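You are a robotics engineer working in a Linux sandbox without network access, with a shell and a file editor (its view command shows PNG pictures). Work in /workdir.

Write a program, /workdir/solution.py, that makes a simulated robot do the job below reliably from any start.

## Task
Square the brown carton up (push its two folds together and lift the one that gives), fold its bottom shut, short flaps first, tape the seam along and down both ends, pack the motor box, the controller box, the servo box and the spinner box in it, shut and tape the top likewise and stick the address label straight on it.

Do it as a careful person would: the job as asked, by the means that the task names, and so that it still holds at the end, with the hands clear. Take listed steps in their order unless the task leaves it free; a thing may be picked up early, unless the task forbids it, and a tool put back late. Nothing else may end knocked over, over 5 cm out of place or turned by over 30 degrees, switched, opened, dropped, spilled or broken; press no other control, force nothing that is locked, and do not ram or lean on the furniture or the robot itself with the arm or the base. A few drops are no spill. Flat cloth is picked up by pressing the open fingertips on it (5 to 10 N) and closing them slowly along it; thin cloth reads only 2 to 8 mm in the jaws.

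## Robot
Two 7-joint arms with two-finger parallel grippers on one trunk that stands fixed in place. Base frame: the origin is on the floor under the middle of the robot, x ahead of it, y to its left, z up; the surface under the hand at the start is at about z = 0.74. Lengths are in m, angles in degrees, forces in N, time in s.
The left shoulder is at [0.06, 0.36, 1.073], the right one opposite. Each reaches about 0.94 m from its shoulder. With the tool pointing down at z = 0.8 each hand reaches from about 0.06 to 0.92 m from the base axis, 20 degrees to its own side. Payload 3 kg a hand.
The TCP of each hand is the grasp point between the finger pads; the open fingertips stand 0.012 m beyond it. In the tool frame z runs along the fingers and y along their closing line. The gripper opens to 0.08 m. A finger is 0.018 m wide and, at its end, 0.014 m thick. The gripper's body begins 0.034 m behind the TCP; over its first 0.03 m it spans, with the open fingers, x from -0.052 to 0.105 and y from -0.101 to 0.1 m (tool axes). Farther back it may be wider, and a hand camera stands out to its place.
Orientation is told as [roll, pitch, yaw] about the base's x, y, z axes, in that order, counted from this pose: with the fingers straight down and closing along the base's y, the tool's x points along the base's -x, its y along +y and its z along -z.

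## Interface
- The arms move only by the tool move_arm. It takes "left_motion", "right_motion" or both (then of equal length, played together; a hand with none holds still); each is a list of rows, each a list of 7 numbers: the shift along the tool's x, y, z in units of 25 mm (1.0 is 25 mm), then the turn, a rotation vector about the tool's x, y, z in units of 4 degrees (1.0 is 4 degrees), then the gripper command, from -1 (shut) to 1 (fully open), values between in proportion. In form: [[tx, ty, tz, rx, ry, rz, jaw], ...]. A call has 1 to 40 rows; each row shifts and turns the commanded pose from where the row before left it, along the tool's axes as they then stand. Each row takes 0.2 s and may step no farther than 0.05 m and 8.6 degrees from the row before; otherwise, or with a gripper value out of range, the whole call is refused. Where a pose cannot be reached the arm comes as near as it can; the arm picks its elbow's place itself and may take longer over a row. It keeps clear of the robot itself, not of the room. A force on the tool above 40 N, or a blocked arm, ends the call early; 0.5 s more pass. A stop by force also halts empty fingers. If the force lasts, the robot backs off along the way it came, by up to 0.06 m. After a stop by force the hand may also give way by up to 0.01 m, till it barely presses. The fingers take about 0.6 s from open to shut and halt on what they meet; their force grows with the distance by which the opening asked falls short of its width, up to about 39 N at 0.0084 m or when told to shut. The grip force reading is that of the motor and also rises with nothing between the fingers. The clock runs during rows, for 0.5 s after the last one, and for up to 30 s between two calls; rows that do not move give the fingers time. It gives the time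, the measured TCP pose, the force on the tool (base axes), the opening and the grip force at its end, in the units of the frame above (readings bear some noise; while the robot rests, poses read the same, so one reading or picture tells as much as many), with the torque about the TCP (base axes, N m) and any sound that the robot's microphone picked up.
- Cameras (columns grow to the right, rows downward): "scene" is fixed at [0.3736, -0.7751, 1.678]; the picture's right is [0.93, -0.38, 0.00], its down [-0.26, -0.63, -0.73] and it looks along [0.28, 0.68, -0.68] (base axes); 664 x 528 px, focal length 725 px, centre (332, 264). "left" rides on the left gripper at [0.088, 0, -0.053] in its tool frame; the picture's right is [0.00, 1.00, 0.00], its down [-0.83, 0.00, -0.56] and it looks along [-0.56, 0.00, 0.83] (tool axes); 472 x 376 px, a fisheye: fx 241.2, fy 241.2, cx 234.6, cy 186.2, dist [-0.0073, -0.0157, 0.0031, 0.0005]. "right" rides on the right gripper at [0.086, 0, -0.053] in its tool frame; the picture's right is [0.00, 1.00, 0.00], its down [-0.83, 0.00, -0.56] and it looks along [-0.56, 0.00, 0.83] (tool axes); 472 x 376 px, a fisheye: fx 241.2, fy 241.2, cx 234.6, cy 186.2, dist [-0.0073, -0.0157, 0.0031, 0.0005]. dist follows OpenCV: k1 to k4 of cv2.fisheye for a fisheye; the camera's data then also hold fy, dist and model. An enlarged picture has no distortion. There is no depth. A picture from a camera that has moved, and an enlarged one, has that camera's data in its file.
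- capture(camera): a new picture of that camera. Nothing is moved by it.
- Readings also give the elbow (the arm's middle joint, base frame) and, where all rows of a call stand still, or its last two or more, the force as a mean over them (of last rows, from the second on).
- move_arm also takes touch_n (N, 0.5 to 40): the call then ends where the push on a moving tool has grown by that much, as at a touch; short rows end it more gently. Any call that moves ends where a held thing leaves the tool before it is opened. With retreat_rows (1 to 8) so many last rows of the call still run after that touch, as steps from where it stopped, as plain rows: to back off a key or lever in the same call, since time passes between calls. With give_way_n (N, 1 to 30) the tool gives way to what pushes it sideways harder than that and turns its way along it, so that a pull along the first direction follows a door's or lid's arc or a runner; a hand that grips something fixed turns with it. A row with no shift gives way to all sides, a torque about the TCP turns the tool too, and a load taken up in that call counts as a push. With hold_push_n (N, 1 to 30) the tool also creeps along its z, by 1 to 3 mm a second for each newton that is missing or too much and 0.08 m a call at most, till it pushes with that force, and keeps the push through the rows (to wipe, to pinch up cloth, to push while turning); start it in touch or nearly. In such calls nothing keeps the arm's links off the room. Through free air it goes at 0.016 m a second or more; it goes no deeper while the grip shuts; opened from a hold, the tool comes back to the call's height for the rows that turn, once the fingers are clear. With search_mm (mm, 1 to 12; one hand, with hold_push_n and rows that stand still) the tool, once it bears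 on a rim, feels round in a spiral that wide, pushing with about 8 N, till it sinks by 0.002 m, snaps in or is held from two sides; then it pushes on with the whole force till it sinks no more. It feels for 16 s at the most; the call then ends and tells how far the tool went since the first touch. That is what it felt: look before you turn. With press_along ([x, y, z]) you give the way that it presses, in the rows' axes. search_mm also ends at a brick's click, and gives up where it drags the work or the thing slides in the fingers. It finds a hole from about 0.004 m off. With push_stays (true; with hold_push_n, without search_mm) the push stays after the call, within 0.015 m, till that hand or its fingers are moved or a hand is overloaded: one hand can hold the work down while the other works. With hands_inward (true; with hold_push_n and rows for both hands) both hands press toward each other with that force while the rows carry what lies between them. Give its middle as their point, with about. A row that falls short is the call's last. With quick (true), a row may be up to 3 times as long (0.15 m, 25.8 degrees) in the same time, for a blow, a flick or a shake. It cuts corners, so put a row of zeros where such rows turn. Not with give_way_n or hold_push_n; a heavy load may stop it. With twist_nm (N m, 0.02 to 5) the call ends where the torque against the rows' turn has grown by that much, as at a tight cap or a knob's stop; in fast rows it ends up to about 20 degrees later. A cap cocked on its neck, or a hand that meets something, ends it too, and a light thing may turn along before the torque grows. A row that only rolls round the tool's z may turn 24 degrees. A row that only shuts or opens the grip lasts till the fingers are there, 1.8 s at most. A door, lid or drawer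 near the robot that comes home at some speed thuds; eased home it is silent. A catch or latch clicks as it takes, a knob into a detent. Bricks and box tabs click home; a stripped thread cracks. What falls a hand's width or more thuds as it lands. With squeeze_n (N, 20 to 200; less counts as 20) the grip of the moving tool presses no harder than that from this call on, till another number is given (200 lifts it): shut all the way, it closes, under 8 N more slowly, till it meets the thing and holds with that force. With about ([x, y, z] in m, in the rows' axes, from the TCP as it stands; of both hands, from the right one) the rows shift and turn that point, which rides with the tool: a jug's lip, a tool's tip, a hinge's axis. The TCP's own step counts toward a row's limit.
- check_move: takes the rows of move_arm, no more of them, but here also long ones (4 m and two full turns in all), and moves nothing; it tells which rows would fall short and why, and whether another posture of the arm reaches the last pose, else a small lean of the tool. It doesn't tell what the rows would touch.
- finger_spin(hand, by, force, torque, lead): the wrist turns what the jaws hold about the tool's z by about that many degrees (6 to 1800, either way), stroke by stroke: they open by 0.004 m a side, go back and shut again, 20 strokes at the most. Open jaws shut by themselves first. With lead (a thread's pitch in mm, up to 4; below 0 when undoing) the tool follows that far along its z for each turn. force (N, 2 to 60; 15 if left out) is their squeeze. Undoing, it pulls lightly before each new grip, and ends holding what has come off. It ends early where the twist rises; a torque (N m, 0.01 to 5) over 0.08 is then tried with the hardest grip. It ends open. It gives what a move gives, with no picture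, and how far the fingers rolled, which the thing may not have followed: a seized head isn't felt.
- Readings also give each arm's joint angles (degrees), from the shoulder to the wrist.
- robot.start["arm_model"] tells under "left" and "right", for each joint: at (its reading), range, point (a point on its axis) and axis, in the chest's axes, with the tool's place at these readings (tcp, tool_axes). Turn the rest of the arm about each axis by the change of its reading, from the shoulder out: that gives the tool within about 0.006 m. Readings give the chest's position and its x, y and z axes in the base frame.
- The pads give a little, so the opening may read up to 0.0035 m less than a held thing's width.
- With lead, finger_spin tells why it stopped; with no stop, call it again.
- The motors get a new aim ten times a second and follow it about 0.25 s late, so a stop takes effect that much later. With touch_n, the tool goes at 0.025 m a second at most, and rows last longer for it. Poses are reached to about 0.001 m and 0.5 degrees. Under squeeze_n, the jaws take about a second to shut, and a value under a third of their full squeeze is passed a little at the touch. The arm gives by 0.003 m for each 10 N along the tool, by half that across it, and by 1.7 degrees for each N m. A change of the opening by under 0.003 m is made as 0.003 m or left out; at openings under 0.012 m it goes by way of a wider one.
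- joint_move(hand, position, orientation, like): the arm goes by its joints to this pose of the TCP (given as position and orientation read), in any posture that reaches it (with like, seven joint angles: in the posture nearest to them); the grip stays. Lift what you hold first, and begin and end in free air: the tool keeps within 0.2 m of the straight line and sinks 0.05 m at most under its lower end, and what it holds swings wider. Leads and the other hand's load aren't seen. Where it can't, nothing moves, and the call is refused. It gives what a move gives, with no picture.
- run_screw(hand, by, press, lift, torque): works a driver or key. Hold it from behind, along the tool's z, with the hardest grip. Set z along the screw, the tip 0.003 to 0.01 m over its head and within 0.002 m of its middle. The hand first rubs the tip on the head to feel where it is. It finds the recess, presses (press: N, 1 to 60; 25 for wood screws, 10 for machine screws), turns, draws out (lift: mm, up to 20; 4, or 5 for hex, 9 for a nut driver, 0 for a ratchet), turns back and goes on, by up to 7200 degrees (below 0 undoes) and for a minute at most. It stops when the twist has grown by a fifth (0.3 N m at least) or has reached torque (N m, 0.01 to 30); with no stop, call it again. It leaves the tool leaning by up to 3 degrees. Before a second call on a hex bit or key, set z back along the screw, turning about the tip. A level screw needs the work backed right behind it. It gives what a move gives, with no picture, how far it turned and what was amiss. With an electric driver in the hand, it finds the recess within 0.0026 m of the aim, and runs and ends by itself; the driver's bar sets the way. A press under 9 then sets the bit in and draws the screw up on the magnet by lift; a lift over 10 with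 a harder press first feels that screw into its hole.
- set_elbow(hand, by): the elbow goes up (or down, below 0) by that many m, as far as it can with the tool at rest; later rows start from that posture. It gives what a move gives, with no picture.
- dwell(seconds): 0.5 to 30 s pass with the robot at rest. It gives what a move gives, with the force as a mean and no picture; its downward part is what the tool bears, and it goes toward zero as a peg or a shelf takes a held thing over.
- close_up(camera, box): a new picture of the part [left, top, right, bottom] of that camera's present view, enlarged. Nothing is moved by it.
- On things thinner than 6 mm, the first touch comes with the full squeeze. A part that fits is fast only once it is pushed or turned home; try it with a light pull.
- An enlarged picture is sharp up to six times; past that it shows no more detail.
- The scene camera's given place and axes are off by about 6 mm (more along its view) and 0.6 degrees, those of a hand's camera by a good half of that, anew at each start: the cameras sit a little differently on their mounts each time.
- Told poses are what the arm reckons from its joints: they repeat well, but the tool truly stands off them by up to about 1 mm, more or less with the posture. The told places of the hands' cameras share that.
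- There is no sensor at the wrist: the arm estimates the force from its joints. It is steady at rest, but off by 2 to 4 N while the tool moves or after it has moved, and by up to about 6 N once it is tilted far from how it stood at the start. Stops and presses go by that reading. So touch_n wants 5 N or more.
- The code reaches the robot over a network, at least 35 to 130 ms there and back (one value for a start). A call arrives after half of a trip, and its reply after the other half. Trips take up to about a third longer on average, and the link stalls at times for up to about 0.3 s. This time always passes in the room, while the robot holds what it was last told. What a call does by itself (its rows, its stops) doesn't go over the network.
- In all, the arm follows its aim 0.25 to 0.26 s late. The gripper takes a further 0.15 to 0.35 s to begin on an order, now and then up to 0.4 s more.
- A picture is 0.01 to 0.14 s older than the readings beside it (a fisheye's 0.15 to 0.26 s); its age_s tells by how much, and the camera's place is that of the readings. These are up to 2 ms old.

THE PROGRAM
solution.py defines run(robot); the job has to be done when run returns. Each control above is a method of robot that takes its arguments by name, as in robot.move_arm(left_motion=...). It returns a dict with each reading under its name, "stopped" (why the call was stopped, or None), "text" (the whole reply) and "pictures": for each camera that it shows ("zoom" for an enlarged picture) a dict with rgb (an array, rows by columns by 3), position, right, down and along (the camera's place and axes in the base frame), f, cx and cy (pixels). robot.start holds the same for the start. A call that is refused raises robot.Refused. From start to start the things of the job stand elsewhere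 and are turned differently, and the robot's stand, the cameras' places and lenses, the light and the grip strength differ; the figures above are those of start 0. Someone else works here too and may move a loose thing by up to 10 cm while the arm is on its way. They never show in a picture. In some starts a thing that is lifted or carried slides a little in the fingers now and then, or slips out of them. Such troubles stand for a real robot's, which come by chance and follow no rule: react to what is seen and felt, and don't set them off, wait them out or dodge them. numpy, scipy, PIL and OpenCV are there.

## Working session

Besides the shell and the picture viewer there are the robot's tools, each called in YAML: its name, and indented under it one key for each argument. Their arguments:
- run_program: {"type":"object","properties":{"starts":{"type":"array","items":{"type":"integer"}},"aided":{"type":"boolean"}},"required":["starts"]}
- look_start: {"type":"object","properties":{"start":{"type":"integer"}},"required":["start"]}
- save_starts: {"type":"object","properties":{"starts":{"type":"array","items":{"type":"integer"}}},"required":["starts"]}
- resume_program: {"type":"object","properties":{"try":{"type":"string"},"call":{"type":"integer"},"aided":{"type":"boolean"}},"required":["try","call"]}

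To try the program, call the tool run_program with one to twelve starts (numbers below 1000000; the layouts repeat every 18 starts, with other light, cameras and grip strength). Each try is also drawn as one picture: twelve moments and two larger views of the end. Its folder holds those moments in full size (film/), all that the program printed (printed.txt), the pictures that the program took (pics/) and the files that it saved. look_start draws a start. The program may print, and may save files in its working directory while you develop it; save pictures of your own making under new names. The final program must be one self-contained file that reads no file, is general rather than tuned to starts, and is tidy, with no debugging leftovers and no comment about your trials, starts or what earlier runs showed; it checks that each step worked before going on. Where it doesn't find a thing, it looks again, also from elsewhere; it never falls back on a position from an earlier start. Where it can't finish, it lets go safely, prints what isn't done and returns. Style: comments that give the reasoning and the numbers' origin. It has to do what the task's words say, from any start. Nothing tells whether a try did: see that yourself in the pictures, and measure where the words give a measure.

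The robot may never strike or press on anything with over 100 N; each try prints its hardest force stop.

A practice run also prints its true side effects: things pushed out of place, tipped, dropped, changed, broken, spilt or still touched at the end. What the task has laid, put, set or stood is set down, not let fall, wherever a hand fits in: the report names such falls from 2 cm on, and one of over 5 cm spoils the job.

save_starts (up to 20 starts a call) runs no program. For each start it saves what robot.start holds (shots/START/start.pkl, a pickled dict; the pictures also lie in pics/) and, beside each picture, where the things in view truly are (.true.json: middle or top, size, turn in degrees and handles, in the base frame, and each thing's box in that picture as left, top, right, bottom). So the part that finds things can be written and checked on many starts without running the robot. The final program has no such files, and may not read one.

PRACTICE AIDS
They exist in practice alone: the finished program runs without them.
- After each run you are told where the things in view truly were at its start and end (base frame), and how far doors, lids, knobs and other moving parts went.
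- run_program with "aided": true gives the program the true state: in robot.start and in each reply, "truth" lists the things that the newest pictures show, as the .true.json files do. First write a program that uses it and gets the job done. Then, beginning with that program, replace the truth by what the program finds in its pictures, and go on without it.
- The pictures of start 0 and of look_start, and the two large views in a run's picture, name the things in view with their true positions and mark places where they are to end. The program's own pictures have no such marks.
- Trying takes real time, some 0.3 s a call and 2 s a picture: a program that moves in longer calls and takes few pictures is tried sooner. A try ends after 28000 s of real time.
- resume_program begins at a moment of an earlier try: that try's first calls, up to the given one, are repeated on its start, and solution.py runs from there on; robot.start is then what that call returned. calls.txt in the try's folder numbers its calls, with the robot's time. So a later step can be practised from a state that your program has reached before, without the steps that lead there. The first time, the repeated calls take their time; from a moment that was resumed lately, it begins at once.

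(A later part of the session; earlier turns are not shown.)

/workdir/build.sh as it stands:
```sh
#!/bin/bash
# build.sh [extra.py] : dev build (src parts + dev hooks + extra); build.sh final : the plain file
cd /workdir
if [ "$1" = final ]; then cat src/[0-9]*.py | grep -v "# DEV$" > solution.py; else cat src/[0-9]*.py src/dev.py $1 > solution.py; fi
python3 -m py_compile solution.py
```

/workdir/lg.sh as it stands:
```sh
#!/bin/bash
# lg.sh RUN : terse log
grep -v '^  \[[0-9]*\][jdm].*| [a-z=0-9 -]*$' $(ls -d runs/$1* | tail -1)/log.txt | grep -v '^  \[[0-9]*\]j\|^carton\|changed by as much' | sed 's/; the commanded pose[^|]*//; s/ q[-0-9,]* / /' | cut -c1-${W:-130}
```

resume_program:
  try: "081_start17"
  call: 344
  aided: true

```text
start 17: the program ran to its end; ended at 993 s after 278 calls; force stops 0; side effects: none; picture: runs/088_start17/film.png
truly, at the start (base frame, m): brown carton middle [0.593, 0.048, 0.742], turned -72.0 degrees; motor box middle [0.538, 0.244, 0.759], turned -178.0 degrees; brown carton inside top [0.553, 0.035, 0.818], turned -72.0 degrees; controller box middle [0.748, 0.262, 0.752], turned 102.0 degrees; servo box middle [0.483, 0.365, 0.755], turned 113.0 degrees; spinner box middle [0.701, 0.409, 0.76], turned 132.0 degrees; address label middle [0.87, 0.296, 0.815], turned -60.0 degrees; brown carton back wall middle [0.64, -0.094, 0.751], turned to 178.0 degrees (shut 90.0, open 0.0); brown carton back bottom flap middle [0.558, -0.121, 0.751], turned to 0.0 degrees (shut 90.0, open 0.0); brown carton front bottom flap middle [0.511, 0.021, 0.742], turned to 0.0 degrees (shut 90.0, open 0.0); brown carton left wall middle [0.582, 0.081, 0.748], turned to 2.0 degrees (shut 90.0, open 0.0); brown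 carton right wall middle [0.651, -0.128, 0.744], turned to 2.0 degrees (shut 90.0, open 0.0); brown carton left bottom flap middle [0.503, 0.055, 0.748], turned to 0.0 degrees (shut 90.0, open 0.0); brown carton right bottom flap middle [0.572, -0.154, 0.744], turned to -0.0 degrees (shut 90.0, open 0.0); brown carton back top flap middle [0.722, -0.067, 0.751], turned to 0.0 degrees (shut 90.0, open 0.0); brown carton front top flap middle [0.675, 0.075, 0.742], turned to 0.0 degrees (shut 90.0, open 0.0)
truly, at the end (base frame, m): brown carton middle [0.582, -0.074, 0.79], turned 177.0 degrees; motor box middle [0.584, 0.035, 0.763], turned -3.0 degrees; controller box middle [0.589, 0.03, 0.794], turned 177.0 degrees; servo box middle [0.581, -0.047, 0.759], turned -93.0 degrees; spinner box middle [0.581, -0.049, 0.794], turned -93.0 degrees; address label middle [0.87, 0.296, 0.815], turned -60.0 degrees; brown carton right top flap middle [0.472, 0.009, 0.872], turned to -0.0 degrees (shut 90.0, open 0.0); brown carton front top flap middle [0.58, -0.111, 0.847], turned to -76.0 degrees (shut 90.0, open 0.0); brown carton back top flap middle [0.586, 0.117, 0.847], turned to -75.8 degrees (shut 90.0, open 0.0); brown carton back wall middle [0.584, 0.08, 0.79], turned to 92.2 degrees (shut 90.0, open 0.0); brown carton right wall middle [0.472, 0.009, 0.79], turned to 87.8 degrees (shut 90.0, open 0.0); brown carton left top flap middle [0.695, -0.002, 0.872], turned to 0.2 degrees (shut 90.0, open 0.0); brown carton right bottom flap middle [0.51, 0.008, 0.75], turned to 96.9 degrees (shut 90.0, open 0.0); brown carton back bottom flap middle [0.583, 0.042, 0.742], turned to 90.2 degrees (shut 90.0, open 0.0); brown carton front bottom flap middle [0.584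, -0.036, 0.742], turned to 90.3 degrees (shut 90.0, open 0.0); brown carton left wall middle [0.695, -0.002, 0.79], turned to 87.8 degrees (shut 90.0, open 0.0)
truly, parts that move: brown carton back wall turns from 90 (shut) to 0 (open) degrees: 178 at the start, 92.2 to 178 on the way, 92.2 at the end; brown carton back bottom flap turns from 90 (shut) to 0 (open) degrees: 0 at the start, 0 to 90.4 on the way, 90.2 at the end; brown carton front bottom flap turns from 90 (shut) to 0 (open) degrees: 0 at the start, 0 to 90.4 on the way, 90.3 at the end; brown carton left wall turns from 90 (shut) to 0 (open) degrees: 2 at the start, 2 to 87.8 on the way, 87.8 at the end; brown carton right wall turns from 90 (shut) to 0 (open) degrees: 2 at the start, 2 to 87.8 on the way, 87.8 at the end; brown carton left bottom flap turns from 90 (shut) to 0 (open) degrees: 0 at the start, 0 to 96 on the way, 95.8 at the end; brown carton right bottom flap turns from 90 (shut) to 0 (open) degrees: -0 at the start, -0 to 97.1 on the way, 96.9 at the end; brown carton back top flap turns from 90 (shut) to 0 (open) degrees: 0 at the start, -77.9 to 0 on the way, -75.8 at the end
```

```bash
cd /workdir; ./lg.sh 088 | tail -n +9 | head -90
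```

```text
  [387]m L 721,257,908 F-1,-1,-1 w44  |  controller@l(-29,0,-2)
TEST DROP controller box
[395]m L 760,-0,981 F0,-0,1 w80  heard: thud | C=588,-77,790,y177,t90 controller(756,58,752,y-68,t180)
Trouble: the controller box has slipped out of the fingers.
inside yellow 0.0
spot controller box 0.97 [  0.753   0.061 112.948] err -3.1,3.0,0.9
  [426]m L 753,61,838 F0,-1,1 w69  | C=586,-77,790,y178,t90
  [427]m L 753,62,758 F-1,0,2 w69  | C=585,-77,790,y178,t90
  [428]m L 753,61,758 F-0,-0,0 w44  |  motor(584,32,763,y-2,t0) controller(754,62,752,y-67,t180)
  [429]m L 752,61,857 F-0,-0,-2 w44  |  controller@l(1,-0,5)
  [438]m L 747,263,877 F-0,-0,-1 w69  |  controller(748,262,752,y103,t180)
spot controller box 0.98 [  0.747   0.264 103.141] err -0.8,1.5,0.1
  [449]m L 720,257,907 F-1,1,0 w44  |  controller@l(-29,-1,-1)
  [454]m L 588,2,843 F-0,-1,-0 w44  | C=582,-73,790,y177,t90 motor(584,36,763,y-3,t0)
  [457]m L 588,-12,961 F1,0,-0 w61  | lt=0 controller(589,31,794,y177,t180)
inside yellow 59.0
== 11 pack the servo box (after call 459, t=748.9, real 95)
spot servo box 0.99 [  0.482   0.367 113.216] err -0.7,1.5,0.2
  [474]m L 487,354,919 F-1,1,-2 w61  |  servo@l(9,0,18)
TEST DROP servo box
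  [479]m L 619,330,810 F2,-1,1 w80  |  servo(631,304,755,y112,t0)
Trouble: the servo box has slipped out of the fingers.
inside blue 0.0
spot servo box 0.92 [  0.632   0.302 112.727] err 0.7,-1.6,0.7
  [508]m L 631,302,861 F0,-0,-2 w47  |  servo@l(-0,-0,6)
  [514]m L 482,366,880 F-0,0,-2 w72  |  servo(482,366,755,y113,t0)
spot servo box 0.99 [  0.482   0.367 113.275] err 0.2,1.1,0.3
  [525]m L 488,354,920 F-1,0,-1 w61  |  servo@l(10,0,18)
  [533]m L 581,-34,777 F1,0,2 w61  | ft=-77 C=582,-74,790,y177,t90
  [535]m L 581,-34,777 F1,-0,1 w78  |  servo@l(9,-0,21)
  [536]m L 582,-19,972 F1,-2,-1 w78  | ft=-76 servo(581,-48,759,y-92,t0)
inside blue 27.8
== 12 pack the spinner box (after call 538, t=869.2, real 155)
spot spinner box 0.99 [  0.701   0.41  311.722] err -0.3,1.1,-0.3
  [553]m L 704,414,923 F-1,0,-1 w43  |  spinner@l(2,0,15)
TEST DROP spinner box
  [557]m L 602,130,960 F-0,-0,0 w80  | kt=-78 spinner(595,124,870,y88,t12)
Trouble: the spinner box has slipped out of the fingers.
  [583]m L 596,126,972 F1,1,-1 w44  | kt=-76 spinner@l(-2,-1,2)
  [590]m L 700,409,766 F0,-0,0 w68  |  spinner@l(-0,1,6)
  [591]m L 700,410,886 F-1,-2,0 w68  |  spinner(700,410,760,y-142,t0)
spot spinner box 0.98 [  0.7     0.411 218.25 ] err 0.2,1.0,0.2
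  [602]m L 704,414,924 F-0,-1,-1 w43  |  spinner@l(2,-0,15)
  [608]m L 582,-43,808 F0,-1,4 w43  |  servo@l(-9,1,48)
  [609]m L 581,-43,805 F1,-0,0 w60  |  servo@l(-8,-0,46) spinner@l(3,-0,12)
  [610]m L 583,-27,976 F0,0,-0 w60  |  servo(581,-47,759,y-93,t0) spinner(581,-49,794,y-93,t0)
inside red 29.9
== 13 look at the packed carton (after call 612, t=980.8, real 213)
END 622 993.1 real 218
```

```bash
cd /workdir; ./build.sh final; wc solution.py; python3 -m pyflakes solution.py 2>/dev/null | head; awk 'length>110' solution.py | wc -l; awk 'length>100' solution.py | wc -l
```

```text
  2547  16434 132869 solution.py
5
80
```

run_program:
  starts: [30,31,27]
  aided: false

```text
start 30: the program ran to its end; ended at 1102 s after 712 calls; force stops 1, the hardest at 40 N; side effects: none; picture: runs/089_start30/film.png
truly, at the start (base frame, m): motor box middle [0.578, 0.208, 0.759], turned -134.0 degrees; brown carton inside top [0.516, -0.01, 0.818], turned -111.0 degrees; controller box middle [0.512, 0.376, 0.752], turned 104.0 degrees; servo box middle [0.688, 0.221, 0.755], turned 179.0 degrees; spinner box middle [0.673, 0.346, 0.76], turned -2.0 degrees; address label middle [0.896, 0.254, 0.815], turned -74.0 degrees; brown carton back top flap middle [0.584, -0.196, 0.751], turned to 0.0 degrees (shut 90.0, open 0.0); brown carton back wall middle [0.503, -0.166, 0.751], turned to 178.0 degrees (shut 90.0, open 0.0); brown carton right top flap middle [0.568, -0.227, 0.744], turned to -0.0 degrees (shut 90.0, open 0.0); brown carton right wall middle [0.49, -0.199, 0.744], turned to 2.0 degrees (shut 90.0, open 0.0); brown carton back bottom flap middle [0.422, -0.135, 0.751], turned to 0.0 degrees (shut 90.0, open 0.0); brown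 carton front top flap middle [0.636, -0.055, 0.742], turned to 0.0 degrees (shut 90.0, open 0.0); brown carton right bottom flap middle [0.413, -0.169, 0.744], turned to -0.0 degrees (shut 90.0, open 0.0); brown carton left top flap middle [0.645, -0.021, 0.748], turned to 0.0 degrees (shut 90.0, open 0.0); brown carton left wall middle [0.568, 0.008, 0.748], turned to 2.0 degrees (shut 90.0, open 0.0); red tape gun middle [0.616, -0.371, 0.769], turned 1.0 degrees
truly, at the end (base frame, m): brown carton middle [0.588, -0.08, 0.79], turned 177.0 degrees; motor box middle [0.591, 0.026, 0.762], turned -3.0 degrees; controller box middle [0.59, 0.023, 0.793], turned 178.0 degrees; servo box middle [0.587, -0.054, 0.758], turned -93.0 degrees; spinner box middle [0.586, -0.053, 0.793], turned 87.0 degrees; address label middle [0.593, 0.036, 0.84], turned -93.0 degrees; red tape gun middle [0.619, -0.37, 0.769], turned 1.0 degrees; brown carton front top flap middle [0.59, -0.042, 0.838], turned to 90.4 degrees (shut 90.0, open 0.0); brown carton back top flap middle [0.587, 0.035, 0.838], turned to 90.5 degrees (shut 90.0, open 0.0); brown carton back wall middle [0.589, 0.073, 0.79], turned to 92.6 degrees (shut 90.0, open 0.0); brown carton right top flap middle [0.515, 0.002, 0.828], turned to 99.0 degrees (shut 90.0, open 0.0)
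truly, parts that move: brown carton back top flap turns from 90 (shut) to 0 (open) degrees: 0 at the start, -137.3 to 90.6 on the way, 90.5 at the end; brown carton back wall turns from 90 (shut) to 0 (open) degrees: 178 at the start, 45 to 178 on the way, 92.6 at the end; brown carton right top flap turns from 90 (shut) to 0 (open) degrees: -0 at the start, -0 to 170.7 on the way, 99 at the end; brown carton right wall turns from 90 (shut) to 0 (open) degrees: 2 at the start, 2 to 135 on the way, 87.4 at the end; brown carton back bottom flap turns from 90 (shut) to 0 (open) degrees: 0 at the start, -0.5 to 90.6 on the way, 90 at the end; brown carton front top flap turns from 90 (shut) to 0 (open) degrees: 0 at the start, -139.3 to 90.5 on the way, 90.4 at the end; brown carton right bottom flap turns from 90 (shut) to 0 (open) degrees: -0 at the start, -0 to 170 on the way, 94.7 at the end; brown carton left top flap turns from 90 (shut) to 0 (open) degrees: 0 at the start, 0 to 169.3 on the way, 98.2 at the end
Trouble: stopped in row 13 (left hand): the force on the tool passed its limit at 40 N (the readings are from after the stop); the commanded pose is now the measured one.
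The carton is packed, taped and labelled.

start 31: the program ran to its end; ended at 1086 s after 792 calls; force stops 0; side effects: none; picture: runs/089_start31/film.png
truly, at the start (base frame, m): motor box middle [0.718, 0.164, 0.759], turned -77.0 degrees; brown carton inside top [0.666, -0.023, 0.818], turned -98.0 degrees; controller box middle [0.767, 0.252, 0.752], turned 82.0 degrees; servo box middle [0.524, 0.128, 0.755], turned -22.0 degrees; spinner box middle [0.565, 0.222, 0.76], turned 37.0 degrees; address label middle [0.919, 0.304, 0.815], turned -96.0 degrees; brown carton back wall middle [0.686, -0.177, 0.751], turned to 178.0 degrees (shut 90.0, open 0.0); brown carton back bottom flap middle [0.6, -0.165, 0.751], turned to 0.0 degrees (shut 90.0, open 0.0); brown carton back top flap middle [0.771, -0.19, 0.751], turned to 0.0 degrees (shut 90.0, open 0.0); brown carton front bottom flap middle [0.622, -0.016, 0.742], turned to 0.0 degrees (shut 90.0, open 0.0); red tape gun middle [0.722, -0.396, 0.769], turned -11.0 degrees; brown carton left wall middle [0.712, 0.006, 0.748], turned to 2.0 degrees (shut 90.0, open 0.0); brown carton front top flap middle [0.793, -0.041, 0.742], turned to 0.0 degrees (shut 90.0, open 0.0); brown carton left bottom flap middle [0.631, 0.018, 0.748], turned to 0.0 degrees (shut 90.0, open 0.0); brown carton left top flap middle [0.794, -0.006, 0.748], turned to 0.0 degrees (shut 90.0, open 0.0); leaflet middle [0.956, -0.056, 0.873], turned -90.0 degrees
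truly, at the end (base frame, m): brown carton middle [0.611, -0.098, 0.79], turned 176.0 degrees; motor box middle [0.625, 0.338, 0.759], turned -77.0 degrees; brown carton inside top [0.617, -0.021, 0.748], turned 176.0 degrees; controller box middle [0.767, 0.252, 0.752], turned 82.0 degrees; servo box middle [0.46, 0.179, 0.755], turned -21.0 degrees; spinner box middle [0.565, 0.222, 0.76], turned 37.0 degrees; address label middle [0.919, 0.304, 0.815], turned -96.0 degrees; brown carton front top flap middle [0.609, -0.135, 0.847], turned to -75.8 degrees (shut 90.0, open 0.0); brown carton back top flap middle [0.618, 0.093, 0.847], turned to -76.0 degrees (shut 90.0, open 0.0); brown carton right top flap middle [0.502, -0.013, 0.872], turned to -0.0 degrees (shut 90.0, open 0.0); brown carton back wall middle [0.616, 0.056, 0.79], turned to 92.6 degrees (shut 90.0, open 0.0); brown carton right wall middle [0.502, -0.013, 0.79], turned to 87.4 degrees (shut 90.0, open 0.0)
truly, parts that move: brown carton back wall turns from 90 (shut) to 0 (open) degrees: 178 at the start, 45 to 178 on the way, 92.6 at the end; brown carton back bottom flap turns from 90 (shut) to 0 (open) degrees: 0 at the start, -0.1 to 90.6 on the way, 90.4 at the end; brown carton back top flap turns from 90 (shut) to 0 (open) degrees: 0 at the start, -138.5 to 1.8 on the way, -76 at the end; brown carton front bottom flap turns from 90 (shut) to 0 (open) degrees: 0 at the start, 0 to 90.6 on the way, 90.4 at the end; brown carton left wall turns from 90 (shut) to 0 (open) degrees: 2 at the start, 2 to 135 on the way, 87.4 at the end; brown carton front top flap turns from 90 (shut) to 0 (open) degrees: 0 at the start, -138.2 to 1.2 on the way, -75.8 at the end; brown carton left bottom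 flap turns from 90 (shut) to 0 (open) degrees: 0 at the start, 0 to 172 on the way, 96.5 at the end; brown carton left top flap turns from 90 (shut) to 0 (open) degrees: 0 at the start, 0 to 0 on the way, 0 at the end
Trouble: the flat carton has been moved.
Trouble: the flat carton has been moved.
Trouble: the gun has been moved.
Trouble: the carton is not to be found as it was left.
Trouble: the carton is not to be found as it was left.
Trouble: the carton is not to be found as it was left.
Trouble: the carton is not to be found as it was left.
Trouble: the carton is not to be found as it was left.
Trouble: the carton is not to be found as it was left.
Cannot spread the top flaps: 6 attempts have failed. Not done: spread the top flaps; pack the motor box; pack the controller box; pack the servo box; pack the spinner box; look at the packed carton; fold the top's short flaps; fold the top's long flaps; tape the top; put the gun in its place; stick the label on; press the label down; take the hands clear

start 27: the program ran to its end; ended at 1149 s after 717 calls; force stops 0; side effects: none; picture: runs/089_start27/film.png
truly, at the start (base frame, m): brown carton middle [0.629, 0.024, 0.742], turned -92.0 degrees; motor box middle [0.817, 0.448, 0.759], turned 75.0 degrees; brown carton inside top [0.587, 0.026, 0.818], turned -92.0 degrees; controller box middle [0.644, 0.225, 0.752], turned -69.0 degrees; servo box middle [0.678, 0.417, 0.755], turned -117.0 degrees; spinner box middle [0.756, 0.274, 0.76], turned 7.0 degrees; address label middle [0.906, 0.37, 0.815], turned -89.0 degrees; brown carton back top flap middle [0.709, -0.129, 0.751], turned to 0.0 degrees (shut 90.0, open 0.0); brown carton back wall middle [0.623, -0.125, 0.751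], turned to 178.0 degrees (shut 90.0, open 0.0); brown carton right top flap middle [0.704, -0.164, 0.744], turned to -0.0 degrees (shut 90.0, open 0.0); brown carton right wall middle [0.621, -0.161, 0.744], turned to 2.0 degrees (shut 90.0, open 0.0); brown carton back bottom flap middle [0.537, -0.122, 0.751], turned to 0.0 degrees (shut 90.0, open 0.0); brown carton right bottom flap middle [0.539, -0.157, 0.744], turned to -0.0 degrees (shut 90.0, open 0.0); brown carton front top flap middle [0.715, 0.021, 0.742], turned to 0.0 degrees (shut 90.0, open 0.0); red tape gun middle [0.7, -0.319, 0.769], turned 27.0 degrees; brown carton left top flap middle [0.713, 0.056, 0.748], turned to 0.0 degrees (shut 90.0, open 0.0)
truly, at the end (base frame, m): brown carton middle [0.599, -0.069, 0.79], turned 176.0 degrees; motor box middle [0.605, 0.037, 0.762], turned -4.0 degrees; controller box middle [0.604, 0.034, 0.793], turned 176.0 degrees; servo box middle [0.6, -0.043, 0.758], turned -94.0 degrees; spinner box middle [0.6, -0.041, 0.793], turned 86.0 degrees; address label middle [0.606, 0.047, 0.84], turned -95.0 degrees; brown carton back top flap middle [0.602, 0.046, 0.838], turned to 90.5 degrees (shut 90.0, open 0.0); brown carton right top flap middle [0.528, 0.014, 0.828], turned to 99.4 degrees (shut 90.0, open 0.0); brown carton back wall middle [0.605, 0.085, 0.79], turned to 92.0 degrees (shut 90.0, open 0.0); brown carton front top flap middle [0.602, -0.031, 0.838], turned to 90.5 degrees (shut 90.0, open 0.0); red tape gun middle [0.702, -0.317, 0.769], turned 27.0 degrees; brown carton right wall middle [0.49, 0.015, 0.79], turned to 88.0 degrees (shut 90.0, open 0.0)
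truly, parts that move: brown carton back top flap turns from 90 (shut) to 0 (open) degrees: 0 at the start, -140.8 to 90.6 on the way, 90.5 at the end; brown carton back wall turns from 90 (shut) to 0 (open) degrees: 178 at the start, 45 to 178 on the way, 92 at the end; brown carton right top flap turns from 90 (shut) to 0 (open) degrees: -0 at the start, -0 to 171.7 on the way, 99.4 at the end; brown carton right wall turns from 90 (shut) to 0 (open) degrees: 2 at the start, 2 to 135 on the way, 88 at the end; brown carton back bottom flap turns from 90 (shut) to 0 (open) degrees: 0 at the start, 0 to 90.7 on the way, 90 at the end; brown carton right bottom flap turns from 90 (shut) to 0 (open) degrees: -0 at the start, -0 to 172 on the way, 96.5 at the end; brown carton front top flap turns from 90 (shut) to 0 (open) degrees: 0 at the start, -137.9 to 90.6 on the way, 90.5 at the end; brown carton left top flap turns from 90 (shut) to 0 (open) degrees: 0 at the start, 0 to 169.3 on the way, 98.3 at the end
Trouble: stopped in row 7 (right hand): the held thing left the tool; the commanded pose is now the measured one.
The carton is packed, taped and labelled.
```

```bash
cd /workdir; cp solution.py final_089.py; sed -n 1,591p src/4_eyes.py | sed -n 17,158p
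```

```text
# The flat carton about its middle, with x from the fold that stays down to the fold that
# lifts. Beneath lie a long and then a short wall, on top a short and then a long one.
FLAT_HALF = vec(0.1865, 0.124)
FLAT_SLOT = -0.035     # where the slots between the upper flaps show
FLAT = np.concatenate([cuboid(Block(vec(x, 0, TABLE + z), np.eye(3), vec(*half))) for x, z, half in (
    (-0.075, 0.0018, (0.108, 0.124, 0.0018)), (0.075, 0.011, (0.108, 0.124, 0.0018)),
    (-0.11, 0.0035, (0.0765, 0.049, 0.0035)), (0.11, 0.009, (0.0765, 0.049, 0.0035)),
    (0, 0.006, (0.183, 0.1205, 0.002)))])

# The tape gun as it lies, about the middle of its roll, with x along the handle to the nose.
# It is held at the handle's front end, nearest its weight. Even there a weak grip lets the nose
# droop till the handle meets the hand's camera, so the hand leans that far from the start.
GUN_GRIP = Pose(vec(-0.072, -0.025, 0.766), turn(Y, -16.5) @ DOWN, 0.05)
GUN_ROLLER, ROLLER = vec(0.106, -0.06, 0.769), 0.012   # the roller's middle and its radius
GUN_PARTS = {'handle': Block(vec(-0.123, -0.025, 0.769), np.eye(3), vec(0.064, 0.0105, 0.015)),
             'roll': Block(vec(0, 0, 0.769), np.eye(3), vec(0.054, 0.054, 0.029)),
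             'nose': Block(vec(0.075, -0.04, 0.769), turn(Z, -35), vec(0.05, 0.022, 0.029))}
GUN_RED = np.concatenate([cuboid(GUN_PARTS['handle']), disc(vec(0.001, 0.002, 0.797), 0.036)])
# Dropped, it may come to stand on its roller and the handle's end, or land on its other side,
# where a plate hides all but a sliver of the red hub. Both are given about the handle's middle.
STANDING_GUN = {'handle': Block(vec(0, 0, TABLE + 0.018), turn(Y, -7), vec(0.064, 0.015, 0.0105)),
                'roll': Block(vec(0.119, 0, TABLE + 0.058), np.eye(3), vec(0.054, 0.029, 0.054)),
                'nose': Block(vec(0.2, 0, TABLE + 0.03), np.eye(3), vec(0.045, 0.029, 0.03))}
FLIPPED_GUN = {'handle': Block(vec(0, 0, 0.767), np.eye(3), vec(0.058, 0.0105, 0.015)),
               'roll': Block(vec(0.129, -0.025, 0.769), np.eye(3), vec(0.054, 0.054, 0.029)),
               'nose': Block(vec(0.204, 0.015, 0.769), turn(Z, 35), vec(0.05, 0.022, 0.029))}
FLIPPED_RED = np.concatenate([cuboid(FLIPPED_GUN['handle']),
                              np.minimum(disc(vec(0.129, -0.025, 0.79), 0.036), vec(1, -0.044, 1))])
# For each way that it may lie: its red parts, its blocks, and the point to aim a camera at.
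Attitude = namedtuple('Attitude', 'red parts middle')
GUN = {'lying': Attitude(GUN_RED, GUN_PARTS, vec(-0.055, -0.02, 0.77)),
       'standing': Attitude(cuboid(STANDING_GUN['handle']), STANDING_GUN, vec(0.06, 0, 0.77)),
       'flipped': Attitude(FLIPPED_RED, FLIPPED_GUN, vec(0.06, -0.005, 0.77))}

# The label about its middle, with x from its free edge back over the feeder.
LABEL_LENGTH, LABEL_Z = 0.09, TABLE + 0.075
LABEL = quads([[(x * 0.045, y * 0.03, LABEL_Z) for x, y in CORNERS]])
LABEL_HELD = 0.033   # once it is pinched, its middle lies this far beyond the fingertips
# Only the part that lies on the dark feeder stands out; the rest overhangs the grey table.
LABEL_BACK = LABEL * vec(0.6, 1, 1) + 0.018 * X
FEEDER = Block(vec(0.0445, 0, TABLE + 0.037), np.eye(3), vec(0.0535, 0.059, 0.037))

# The leaflet leans back 30 degrees. Its drawings and its blank places, as (from its left
# edge, up from its foot).
LEAFLET_WIDTH, LEAFLET_HEIGHT, LEAFLET_UP = 0.42, 0.305, vec(sin(30), 0, cos(30))
DRAWINGS = vec([0.058, 0.215], [0.159, 0.225], [0.26, 0.22], [0.36, 0.23], [0.058, 0.13],
               [0.159, 0.135], [0.26, 0.115], [0.109, 0.048], [0.31, 0.042])
BLANKS = vec([0.36, 0.135], [0.21, 0.045], [0.028, 0.045], [0.392, 0.045], [0.33, 0.287],
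             [0.11, 0.287], [0.36, 0.11], [0.36, 0.16], [0.185, 0.045], [0.235, 0.045])

# Circles to search in: the whole table, and the left hand's part of it. That leaves out the
# gun, whose red hub looks much like the spinner box.
ANYWHERE, LEFT_PART = (vec(0.62, -0.05), 0.7), (vec(0.62, 0.3), 0.5)


def moved_block(block, place):
    return Block(placed(block.centre, place), turn(Z, place[2]) @ block.R, block.half)


# The opened carton. Its seam runs along the x of place. rim is the height of the long creases,
# or None while it still lies on a long wall. shear leans the short walls away from square.
# short holds the angles of the upper flaps at +x and -x, long those at +y and -y: 0 is in
# line with the wall, 90 shut.
Carton = namedtuple('Carton', 'place rim shear short long')


def carton_faces(carton):
    """Walls and flaps of the opened carton, about its middle."""
    rim = carton.rim or RIM_ON_FLAPS
    across = (HALF_WIDE + BOARD / 2) * vec(sin(carton.shear), cos(carton.shear), 0)
    along = (HALF_LONG + BOARD / 2) * X
    corners = []
    for middle, side, angle, drop in zip((along, -along, across, -across), (across, across, along, along),
                                         (*carton.short, *carton.long), (SHORT_DROP, SHORT_DROP, 0, 0)):
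        # The walls meet by their inner edges, and the flaps end shorter still.
        wall, edge = side - BOARD * unit(side), side - (BOARD + SLOT) * unit(side)
        inward = unit(vec(-side[1], side[0], 0))
        inward = -inward * np.sign(inward @ middle)
        crease, foot = middle + (rim - drop) * Z, middle + (rim - WALL + drop) * Z
        tip = crease + FLAP * (sin(angle) * inward + cos(angle) * Z)
        ground = middle + min(TABLE + drop, foot[2]) * Z
        corners += [[a - half, a + half, b + half, b - half]
                    for a, b, half in ((foot, crease, wall), (crease, tip, edge), (ground, foot, edge))]
    faces = quads(corners)
    if carton.rim is None:
        faces = (faces - (rim - WALL / 2) * Z) @ turn(X, 90).T + (TABLE + across[1]) * Z
    return faces


def sagged(carton, shear):
    """The lying carton with its short walls at another angle, on the same lower wall."""
    middle = placed(OUTER_WIDE * (sin(shear) - sin(carton.shear)) * X, carton.place)
    return carton._replace(place=vec(*middle[:2], carton.place[2]), shear=shear)


def carton_blocks(carton):
    """Blocks round the opened carton's body and each of its upper flaps."""
    faces = carton_faces(carton)
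    # Of each side's three faces the second is its upper flap.
    parts = [(np.delete(faces, np.s_[1::3], 0), np.eye(3))]
    parts += [(flap, frame(flap[RIM // 4 - 1] - flap[0], flap[RIM // 2] - flap[0]))
              for flap in faces[1::3]]
    blocks = []
    for points, R in parts:
        local = points.reshape(-1, 3) @ R
        low, high = local.min(0) - BOARD / 2, local.max(0) + BOARD / 2
        blocks.append(moved_block(Block(R @ (low + high) / 2, R, (high - low) / 2), carton.place))
    return blocks


def fit_carton(carton, pictures):
    """The carton, near the expected one, that best explains the pictures, and how well."""
    def carton_at(x):
        return Carton(x[:3], carton.rim, x[3], x[4:6], x[6:])

    def shape(x):
        return placed(carton_faces(carton_at(x)), x[:3])
    views = [(picture, picture.mask('card', 0.4), shape) for picture in pictures]
    # Flaps that have not been folded yet stay in line with their walls.
    flaps = [0.5 if abs(angle) < 5 else 8 for angle in (*carton.short, *carton.long)]
    x = fit([*carton.place, carton.shear, *carton.short, *carton.long], [0.02, 0.02, 5, 6, *flaps],
            views, 0.024)
    return np.mean([picture.agreement(shape(x), mask) for picture, mask, _ in views]), carton_at(x)


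def top_of(carton):
    return carton.rim + 0.003


def top_face(carton):
    """The carton's top or its opening, a little short of the edges."""
    return placed(quads([[(x * (HALF_LONG - 0.004), y * (HALF_WIDE - 0.002), top_of(carton))
                          for x, y in CORNERS]]), carton.place)


def shows_inside(picture, carton, colour):
    """Whether 8 square cm or more of a colour show through the carton's opening."""
    distance = picture.position[2] - TABLE
    pixels = np.count_nonzero(picture.draw(top_face(carton)) & picture.mask(colour, distance))
    print('inside', colour, round(pixels * (distance / picture.f) ** 2 * 1e4, 1))  # DEV
    return pixels * (distance / picture.f) ** 2 > 8e-4
```

```bash
cd /workdir; sed -n 200,591p src/4_eyes.py
```

```text
class Eyes:
    """Aims the hand cameras, finds the things and enters them in the arms' room."""

    def __init__(self, arms):
        self.arms = arms
        self.mount = {hand: np.zeros(6) for hand in SIDE}
        self.white, self.first = {}, {}
        for hand in SIDE:
            data = arms.robot.start['pictures'][hand]
            # Most of the bright half of the first picture is grey table and wall.
            pixels = np.asarray(data['rgb'], float)[40:240, 90:380].reshape(-1, 3)
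            self.white[hand] = np.median(pixels[pixels.mean(1) > np.median(pixels.mean(1))], 0)
            self.first[hand] = self.picture(hand, data)
        self.views = []    # the latest two pictures of the opened carton
        self.places = {}   # name -> (x, y, yaw) as last seen
        self.sizes = {name: box.size for name, box in BOXES.items()}   # as each now lies
        self.match = 0.0                   # how well the latest close look matched its thing
        self.gun = 'lying'                 # its attitude
        self.doubted = vec(0, 0, 0)        # the middle of what a glance last took for moved
        # Till they are seen, wall and loose things are taken at the worst they could be.
        arms.room['left wall'] = upright_block(0.6, 0.62, 0, (2, 0.2, 1.5))
        arms.room['unseen low'] = upright_block(0.65, 0, 0, (0.9, 1.4, 0.08))
        arms.room['unseen high'] = upright_block(1.05, 0, 0, (0.4, 1.4, 0.28))

    # ---- taking pictures ----

    def picture(self, hand, data):
        return Picture(data, self.arms.pose(hand), self.mount[hand], self.white[hand])

    def glance(self, hand):
        self.arms.wait(0.5)   # a picture is up to 0.26 s old, so the arm must have come to rest
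        return self.picture(hand, self.arms.call('capture', camera=hand)['pictures'][hand])

    def zoom(self, hand, target, radius):
        """An enlarged picture of a ball round the target, from where the hand is."""
        self.arms.wait(0.5)
        tool, first = self.arms.pose(hand), self.first[hand]
        ball = target + radius * np.vstack([np.eye(3), -np.eye(3), [*product((-0.58, 0.58), repeat=3)]])
        uv = first.project(first.tool.p + (ball - tool.p) @ tool.R @ first.tool.R.T)
        uv = uv.clip(0, vec(*first.shape[::-1]))
        box = [int(edge) for edge in (*uv.min(0), *uv.max(0))]
        if min(box[2] - box[0], box[3] - box[1]) < 16:
            return self.glance(hand)
        return self.picture(hand, self.arms.call('close_up', camera=hand, box=box)['pictures']['zoom'])

    def aim(self, hand, target, offsets, ups=(-X, Y, -Y, X)):
        """Put the camera at the first handy offset from the target, with one of ups upward.

        The target comes 14 degrees above the picture's middle, clear of the fingers."""
        options = []
        for offset, up in product(offsets, ups):
            axes = frame(-offset, np.cross(-up, -offset)) @ turn(X, -14)
            R = axes @ CAMERA_AXES.T
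            pose = Pose(target + offset - R @ CAMERA_AT, R)
            if self.arms.gap(self.arms.swept(hand, [pose])) > 0.015:
                options.append(self.arms.choose(hand, [pose]))
                if options[-1][0] > 0.45:
                    break
        merit, q = max(options, key=lambda option: option[0], default=(-1, None))
        if merit <= 0.1:
            raise Trouble(f'the {hand} camera cannot be brought to look at {target.round(2)}')
        self.arms.fly(hand, q)

    def look(self, hand, target, radius, distance, aside=0.0):
        """An enlarged picture from above; slanted toward the shoulder if reach requires it."""
        home = unit((SHOULDERS[hand] - target) * vec(1, 1, 0))
        self.aim(hand, target, [distance * unit(cos(slant) * Z + sin(slant) * home + aside * np.cross(Z, home))
                                for slant in (8, 25, 40)])
        return self.zoom(hand, target, radius)

    def sweep(self, shift=0.0):
        """Wide pictures that cover the table between them, from places varied by shift."""
        pictures = []
        for hand, target, offset in (('right', vec(0.45, -0.2, TABLE), vec(0.05, -0.05, 0.42)),
                                     ('right', vec(0.72, -0.2, TABLE), vec(-0.2, -0.03, 0.42)),
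                                     ('left', vec(0.72, 0.27, TABLE), vec(-0.2, 0.03, 0.42))):
            self.aim(hand, target + shift * vec(1, SIDE[hand], 0), [offset], (-X,))
            pictures.append(self.glance(hand))
        return pictures

    # ---- the cameras' own errors ----

    def calibrate(self, hand, place):
        """Find how a camera sits on its hand, from the flat carton seen in three attitudes.

        The carton's size gives the error along the view, the turns between the views the rest."""
        middle = vec(*place[:2], TABLE)
        self.mount[hand] = np.zeros(6)
        views = []
        for up in (-X, turn(Z, 80) @ -X, turn(Z, -80) @ -X):
            # Standing off toward the picture's top keeps the hand upright and the views apart.
            self.aim(hand, middle, [0.34 * Z + aside * up for aside in (0.1, 0.0, -0.1)],
                     (up, turn(Z, 25) @ up, turn(Z, -25) @ up))
            picture = self.zoom(hand, middle, 0.24)
            mask = picture.mask('card', 0.36)
            # Someone may have moved the carton meanwhile; then the views do not belong together.
            if picture.match(placed(FLAT, place), mask) < 0.7:
                raise Trouble('the flat carton is not where it was seen')

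            def seen_from_mount(x, picture=picture):
                R = picture.tool.R
                swing = Rotation.from_rotvec(R @ x[3:6], degrees=True).as_matrix()
                return picture.position + (placed(FLAT, x[6:]) - picture.position - R @ x[:3]) @ swing
            views.append((picture, mask, seen_from_mount))
        # The robot's description puts the errors near 4 mm and 0.35 degrees.
        x = fit([0] * 6 + [*place], [0.004] * 3 + [0.35] * 3 + [0.02, 0.02, 5], views)
        if min(picture.agreement(shape(x), mask) for picture, mask, shape in views) < 0.7:
            raise Trouble(f'the views of the {hand} camera do not agree')
        self.mount[hand] = x[:6]

    # ---- what stands still ----

    def find_wall(self, picture):
        """The left wall's foot is the darkest straight line on that side of the table."""
        x, y = np.linspace(0.4, 0.85, 40), np.arange(0.42, 0.75, 0.002)
        best = (0, None, None)
        for yaw in np.arange(-5, 5.1, 1):
            grid = np.stack(np.broadcast_arrays(x, y[:, None] + (x - 0.65) * sin(yaw), TABLE), -1)
            uv = picture.project(grid)
            values = np.where(sample(picture.seen, uv) > 0.99, sample(picture.value, uv), 1)
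            dip = np.median(np.minimum(values[:-20], values[20:]) - values[10:-10], axis=1)
            best = max(best, (dip.max(), y[10 + dip.argmax()], yaw), key=lambda line: line[0])
        if best[0] > 0.04:
            self.arms.room['left wall'] = upright_block(0.65, best[1] + 0.1, best[2], (2, 0.2, 1.5))

    def find_leaflet(self, pictures):
        """Place the leaflet where its drawings are brown and its blank places are not."""
        around = vec([0, 0], [0.018, 0], [-0.018, 0], [0, 0.018], [0, -0.018])
        feet = vec(*product(np.arange(0.7, 1.05, 0.005), np.arange(-0.3, 0.25, 0.005), [TABLE]))

        def brownness(spots, yaw):
            board = (LEAFLET_WIDTH / 2 - spots[:, :1]) * Y + spots[:, 1:] * LEAFLET_UP
            total = count = 0
            for picture in pictures:
                uv = picture.project(feet[:, None] + board @ turn(Z, yaw).T)
                brown = picture.saturation.clip(0, 0.2) * (np.abs(picture.hue - 30) < 20)
                seen = sample(picture.seen, uv)
                total, count = total + (sample(brown, uv) * seen).sum(1), count + seen.sum(1)
            return total / (count + 0.2 * len(spots))
        yaws = np.arange(-24, 25, 3)
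        scores = vec(*[brownness((DRAWINGS[:, None] + around).reshape(-1, 2), yaw) - brownness(BLANKS, yaw)
                       for yaw in yaws])
        if scores.max() < 0.07:
            raise Trouble('the leaflet is not to be seen')
        # Many places score nearly alike. Their mean is steady to 7 mm, once its bias (measured
        # against true places) is taken off.
        i, j = np.nonzero(scores > 0.93 * scores.max())
        self.enter_leaflet(vec(*feet[j, :2].mean(0), yaws[i].mean()) - vec(0.012, -0.008, 2.3))

    def enter_leaflet(self, place):
        """All behind the board counts as taken, since its prop stands there."""
        R = frame(LEAFLET_UP, X)
        self.arms.room['leaflet'] = moved_block(
            Block(TABLE * Z + R @ vec(0.09, 0, LEAFLET_HEIGHT / 2 - 0.05), R,
                  vec(0.1, LEAFLET_WIDTH / 2 + 0.005, LEAFLET_HEIGHT / 2 + 0.06)), place)
        # The leaflet is 0.193 m deep, and the far wall cannot be nearer than its back corners.
        back = placed(vec([0.185, 0.21, 0], [0.185, -0.21, 0]), place)[:, 0].max()
        self.arms.room['far wall'] = upright_block(back + 0.1, 0, 0, (0.2, 2, 1.5))

    # ---- loose things ----

    def enter(self, name, place):
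        """Note where a thing lies, and make it an obstacle there."""
        self.places[name] = vec(*place)
        if name == 'gun':
            parts = {'gun ' + part: block for part, block in GUN[self.gun].parts.items()}
        elif name == 'label':
            parts = {'feeder': FEEDER, 'label': upright_block(0, 0, 0, (0.09, 0.06, 0.002), LABEL_Z)}
        elif name == 'flat':
            self.forget('carton')
            parts = {'carton': upright_block(0, 0, 0, (*2 * FLAT_HALF, 0.013))}
        else:
            parts = {name: upright_block(0, 0, 0, self.sizes[name])}
        self.arms.room.update({key: moved_block(block, place) for key, block in parts.items()})

    def forget(self, name):
        for key in [key for key in self.arms.room if key.startswith(name)]:
            del self.arms.room[key]

    def spot_flat(self, pictures, near):
        match, _, place = search(pictures, 'card', [FLAT], near)
        if match < 0.5:
            return match, None
        # The dark slots between the upper flaps tell which way round it lies.
        along, across = np.meshgrid(np.linspace(-0.012, 0.012, 25), np.linspace(0.06, 0.11, 6))
        strips = np.stack([np.r_[along, along] + FLAT_SLOT, np.r_[across, -across],
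                           np.full((12, 25), TABLE + 0.01)], -1)

        def slot_depth(yaw):
            depths = []
            for picture in pictures:
                uv = picture.project(placed(strips, (*place[:2], yaw)))
                values = sample(picture.value, uv)
                depths += [*(1 - values.min(1) / values.max(1))[sample(picture.seen, uv).all(1)]]
            return np.median(depths) if depths else 0
        place = (*place[:2], wrap(max((place[2], place[2] + 180), key=slot_depth)))
        views = [(picture, picture.mask('card', 0.36), lambda x: placed(FLAT, x)) for picture in pictures]
        return match, fit(place, (0.02, 0.02, 5), views, 0.008)

    def spot_label(self, pictures, near):
        """Find the dark feeder; the label is the white patch that overhangs one of its sides."""
        best = (0.0, None)
        body = cuboid(FEEDER._replace(centre=FEEDER.centre * Z))
        for picture in pictures:
            # Darker and paler than the blue box, whose hue it shares.
            slate = picture.coloured('slate') & (picture.saturation < 0.2) & (picture.value < 0.62)
            size = int(0.008 * picture.f / (picture.position[2] - LABEL_Z)) | 1
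            slate = cv2.morphologyEx(slate.astype(np.uint8), cv2.MORPH_OPEN, np.ones((size, size)))
            hulls = np.zeros(picture.shape, np.uint8)
            for outline in outlines(slate):
                cv2.fillConvexPoly(hulls, cv2.convexHull(outline), 1)
            match, _, place = search([picture], hulls > 0, [body], near)
            if match > best[0]:
                white = picture.mask((hulls > slate) & (picture.value > 0.62), 0.25)
                way = max((vec(*place[:2] - FEEDER.centre[0] * turn(Z, yaw)[:2, 0], wrap(yaw))
                           for yaw in place[2] + np.arange(4) * 90),
                          key=lambda way: picture.cover(placed(LABEL_BACK, way), white))
                if picture.cover(placed(LABEL_BACK, way), white) > 0.5:
                    views = [(picture, white, lambda x: placed(LABEL, x))]
                    best = (match, fit(way, (0.004, 0.004, 2), views, 0.008))
        return best

    def spot_gun(self, pictures, near):
        match, index, place = search(pictures, 'red', [attitude.red for attitude in GUN.values()], near)
        if match > 0.5:
            self.gun = list(GUN)[index]
        if match > 0.5 and self.gun == 'standing':
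            # The handle looks alike from both ends; the roll of tape stands beyond its front.
            place = max((place, place + vec(0, 0, 180)), key=lambda way: sum(
                picture.cover(placed(cuboid(STANDING_GUN['roll']), way), picture.mask('card', 0.3))
                for picture in pictures))
        return match, place

    def spot_box(self, name, pictures, near):
        colour, size = BOXES[name]
        width, length, height = size
        match, _, place = search(pictures, colour, [cuboid(upright_block(0, 0, 0, size))], near)
        # Dropped, it may stand on a side or an end. For the spinner box that makes no difference.
        if match < 0.9 and width != length:
            sizes = ((height, length, width), (height, width, length))
            tipped = search(pictures, colour, [cuboid(upright_block(0, 0, 0, size)) for size in sizes], near)
            if tipped[0] > max(match + 0.05, 0.8):
                match, size, place = tipped[0], sizes[tipped[1]], tipped[2]
        if match > 0.5:
            self.sizes[name] = size
        return match, place

    def spot(self, name, pictures, near=None):
        """How well the pictures show a thing, from 0 to 1, and its place."""
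        if name in BOXES:
            return self.spot_box(name, pictures, near or LEFT_PART)
        finder = {'flat': self.spot_flat, 'label': self.spot_label, 'gun': self.spot_gun}[name]
        return finder(pictures, near or ANYWHERE)

    def locate(self, name, hand):
        """Measure a thing from close by. If it is not where it was, search the whole table."""
        radius, distance = {'flat': (0.24, 0.36), 'gun': (0.18, 0.3),
                            'label': (0.11, 0.22)}.get(name, (0.09, 0.22))
        for shift in (0.0, 0.04, -0.04):
            if name in self.places:
                middle = vec(*self.places[name][:2], TABLE + 0.02)
                if name == 'gun':
                    middle = placed(GUN[self.gun].middle, self.places[name])
                if name == 'label':
                    middle = placed(vec(0.03, 0, LABEL_Z - 0.02), self.places[name])
                # Each try looks from another side, in case glare or a neighbour spoilt the last.
                picture = self.look(hand, middle, radius, distance, aside=14 * shift)
                self.match, place = self.spot(name, [picture], (middle, radius))
                # The flat carton may merge with the roll of tape or the leaflet's drawings.
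                if self.match > (0.7 if name == 'flat' else 0.8):
                    self.enter(name, place)
                    return place
            match, place = self.spot(name, self.sweep(shift))
            if match > 0.5:
                self.enter(name, place)
        raise Trouble(f'the {name} is not to be found')

    def unmoved(self, hand, faces, colour, tolerance):
        """Whether a last glance, from where the hand waits, still shows a shape in its place."""
        middle = faces.mean((0, 1))
        # Measured anew in the very place that a glance doubted, it was the glance that erred.
        if np.linalg.norm(middle - self.doubted) < tolerance:
            return True
        picture = self.glance(hand)
        mask = picture.mask(colour, np.linalg.norm(middle - picture.position))

        def shape(x):
            return placed(faces - middle * vec(1, 1, 0), (*middle[:2] + x[:2], x[2]))
        found = shape(fit([0, 0, 0], (0.01, 0.01, 3), [(picture, mask, shape)]))
        drawn = picture.draw(found) & picture.seen
        if (np.count_nonzero(drawn & mask) > 0.7 * np.count_nonzero(drawn)
                and np.linalg.norm(found - faces, axis=-1).mean() < tolerance):
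            return True
        self.doubted = middle
        return False

    # ---- the opened carton ----

    def enter_carton(self, *states):
        """Make the carton an obstacle, in each state that it may be in."""
        self.forget('carton')
        for index, block in enumerate(block for carton in states for block in carton_blocks(carton)):
            self.arms.room[f'carton {index}'] = block

    def measure(self, *states):
        """Fit each likely state of the carton to a slanting view from either side.

        Returns the best agreement and the carton that has it."""
        carton = states[0]
        self.enter_carton(*states)
        middle = vec(*carton.place[:2], ((carton.rim or RIM_ON_BOTTOM) + FLAP + TABLE) / 2)
        self.views = []
        for hand, side in SIDE.items():
            ways = [turn(Z, side * bearing) @ X for bearing in (125, 110, 140)]
            self.aim(hand, middle, [0.28 * way + 0.27 * Z for way in ways], ways[:1])
            self.views.append(self.zoom(hand, middle, 0.2))

        def best(guesses):
            return max((fit_carton(guess, self.views) for guess in guesses), key=lambda found: found[0])
        agreement, carton = best(states)
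        if agreement > 0.8 or carton.rim is None:
            return agreement, carton
        # A long flap that stands far off its expected angle escapes the fit.
        return best(carton._replace(long=np.add(carton.long, change))
                    for change in ((0, 0), *product((-16, 16), repeat=2)))

    def locate_carton(self, *states):
        """Measure the carton. If it is not where it was, search the table for it."""
        for shift in (0.0, 0.04, -0.04):
            # On its side and without tape, it may have sagged to any angle.
            lying = [state for state in states if state.rim is None][:1]
            shapes = [*states, *[sagged(state, shear) for state in lying for shear in (25, 45, 62)]]
            # A right fit agrees along 80 % of the outline or more, a misplaced one along half.
            agreement, carton = self.measure(*shapes)
            if agreement > 0.7:
                self.enter_carton(carton)
                return carton
            match, index, place = search(self.sweep(shift), 'card', [*map(carton_faces, shapes)], ANYWHERE)
            if match > 0.4:
                yaw = shapes[index].place[2] + wrap(place[2] - shapes[index].place[2], 180)
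                states = [state._replace(place=vec(*place[:2], yaw), shear=shapes[index].shear)
                          for state in states]
        raise Trouble('the carton is not to be found as it was left')

    def seam_shows(self, carton):
        """Whether the latest pictures of the carton show tape along most of its top."""
        return np.mean([shows_tape(picture, carton, x, 0) for picture in self.views
                        for x in np.linspace(-0.09, 0.09, 7)]) > 0.7

    def untaped(self, carton):
        """Look at the shut carton from beyond each end. Returns the parts that show no tape."""
        bare = []
        for hand, end, name in (('right', 1, 'far'), ('left', -1, 'near')):
            edge = placed(vec(end * (HALF_LONG - 0.03), 0, top_of(carton)), carton.place)
            out = end * turn(Z, carton.place[2]) @ X
            self.aim(hand, edge, [turn(Z, -aside) @ out * far + high * Z
                                  for aside in (0, 25, 45) for far, high in ((0.16, 0.2), (0.12, 0.22))])
            picture = self.zoom(hand, edge, 0.12)
            if not all(shows_tape(picture, carton, end * OUTER_LONG, down) for down in (0.016, 0.029)):
                bare.append(f'the {name} end')
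            # Glare on the top may hide the tape in one view, so there any view counts.
            if not all(any(shows_tape(view, carton, end * x, 0) for view in (picture, *self.views))
                       for x in np.linspace(0, 0.096, 5)):
                bare.append(f"the seam's {name} half")
        return bare

    # ---- the label, off its feeder ----

    def label_in_hand(self, carton, side):
        """How the label, which the left hand holds above the carton, has slid in the fingers.

        Returns its shift and turn (x, y, yaw) in its own axes, or None if it is not there."""
        axes = label_axes(self.arms.pose('left'), side)

        def shape(x):
            # It droops by x[3], some 5 degrees.
            return axes.p + placed(LABEL + vec(LABEL_HELD, 0, -LABEL_Z), x) @ (axes.R @ turn(Y, x[3])).T
        guess = vec(0, 0, 0, 5)
        middle, ahead = shape(guess).mean((0, 1)), turn(Z, carton.place[2]) @ X
        self.aim('right', middle, [turn(Z, -aside) @ ahead * far + high * Z
                                   for aside in (25, 0, 45) for far, high in ((0.14, 0.22), (0.12, 0.25))])
        found = fit_label(self.zoom('right', middle, 0.08), carton, shape, guess, (0.01, 0.01, 10, 3))
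        return None if found is None else found[:3]

    def label_on(self, carton, expected):
        """The label's place on the carton's top, in the carton's axes; None if it is not there."""
        def shape(x):
            return placed(placed(LABEL + (top_of(carton) - LABEL_Z) * Z, x), carton.place)
        picture = self.look('left', shape(expected).mean((0, 1)), 0.11, 0.24)
        return fit_label(picture, carton, shape, expected, (0.02, 0.02, 10))
```

```bash
cd /workdir; ls runs/089_start31/pics | grep png | tail -8; grep -n "close_up" runs/089_start31/calls.txt | awk '{print $1,$2,$3,$4}' | sed -n 20,34p; cat t10.py; cat src/3_sight.py | sed -n 1,238p | grep -n "def \|^class"
```

```text
821_right.png
824_right.png
828_left.png
831_zoom.png
835_zoom.png
839_right.png
842_right.png
846_left.png
130:130 169.9 s close_up
141:141 183.1 s close_up
154:154 197.8 s close_up
166:166 215.3 s close_up
192:192 259.4 s close_up
196:196 263.7 s close_up
213:213 296.5 s close_up
220:220 306.1 s close_up
233:233 333.1 s close_up
237:237 337.5 s close_up
241:241 343.6 s close_up
258:258 373.3 s close_up
261:261 376.0 s close_up
279:279 399.9 s close_up
292:292 419.7 s close_up
from off import *
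import sys
S=run_pics(sys.argv[1]); ns=[int(a) for a in sys.argv[2:4]]
P=[s['pic'] for s in S if s['n'] in ns]
c=eval(sys.argv[4])
m,f=fit_carton(c,P); print(m,f)
F=placed(carton_faces(f),f.place)
for p in P: print(p.agreement(F,p.mask('card',0.4)))
sheet([overlay(p,F,mask=p.mask('card',0.4),k=1) for p in P],2)
16:def sample(image, uv):
25:def signed_distance(mask):
32:def outlines(mask):
36:class Picture:
39:    def __init__(self, data, tool, mount, white):
69:    def project(self, points):
77:    def rays(self, uv):
83:    def on_level(self, uv, z):
88:    def coloured(self, colour):
99:    def mask(self, colour, distance):
108:    def draw(self, faces):
115:    def cover(self, faces, mask):
120:    def match(self, faces, mask):
130:    def agreement(self, faces, mask):
144:def outline_at(mask):
151:def fit(guess, spread, views, slack=0.016):
188:def quads(corners):
201:def cuboid(block):
205:def disc(centre, radius):
210:def search(pictures, colour, shapes, near):
231:            def shape_at(x, shape=shapes[index]):
```

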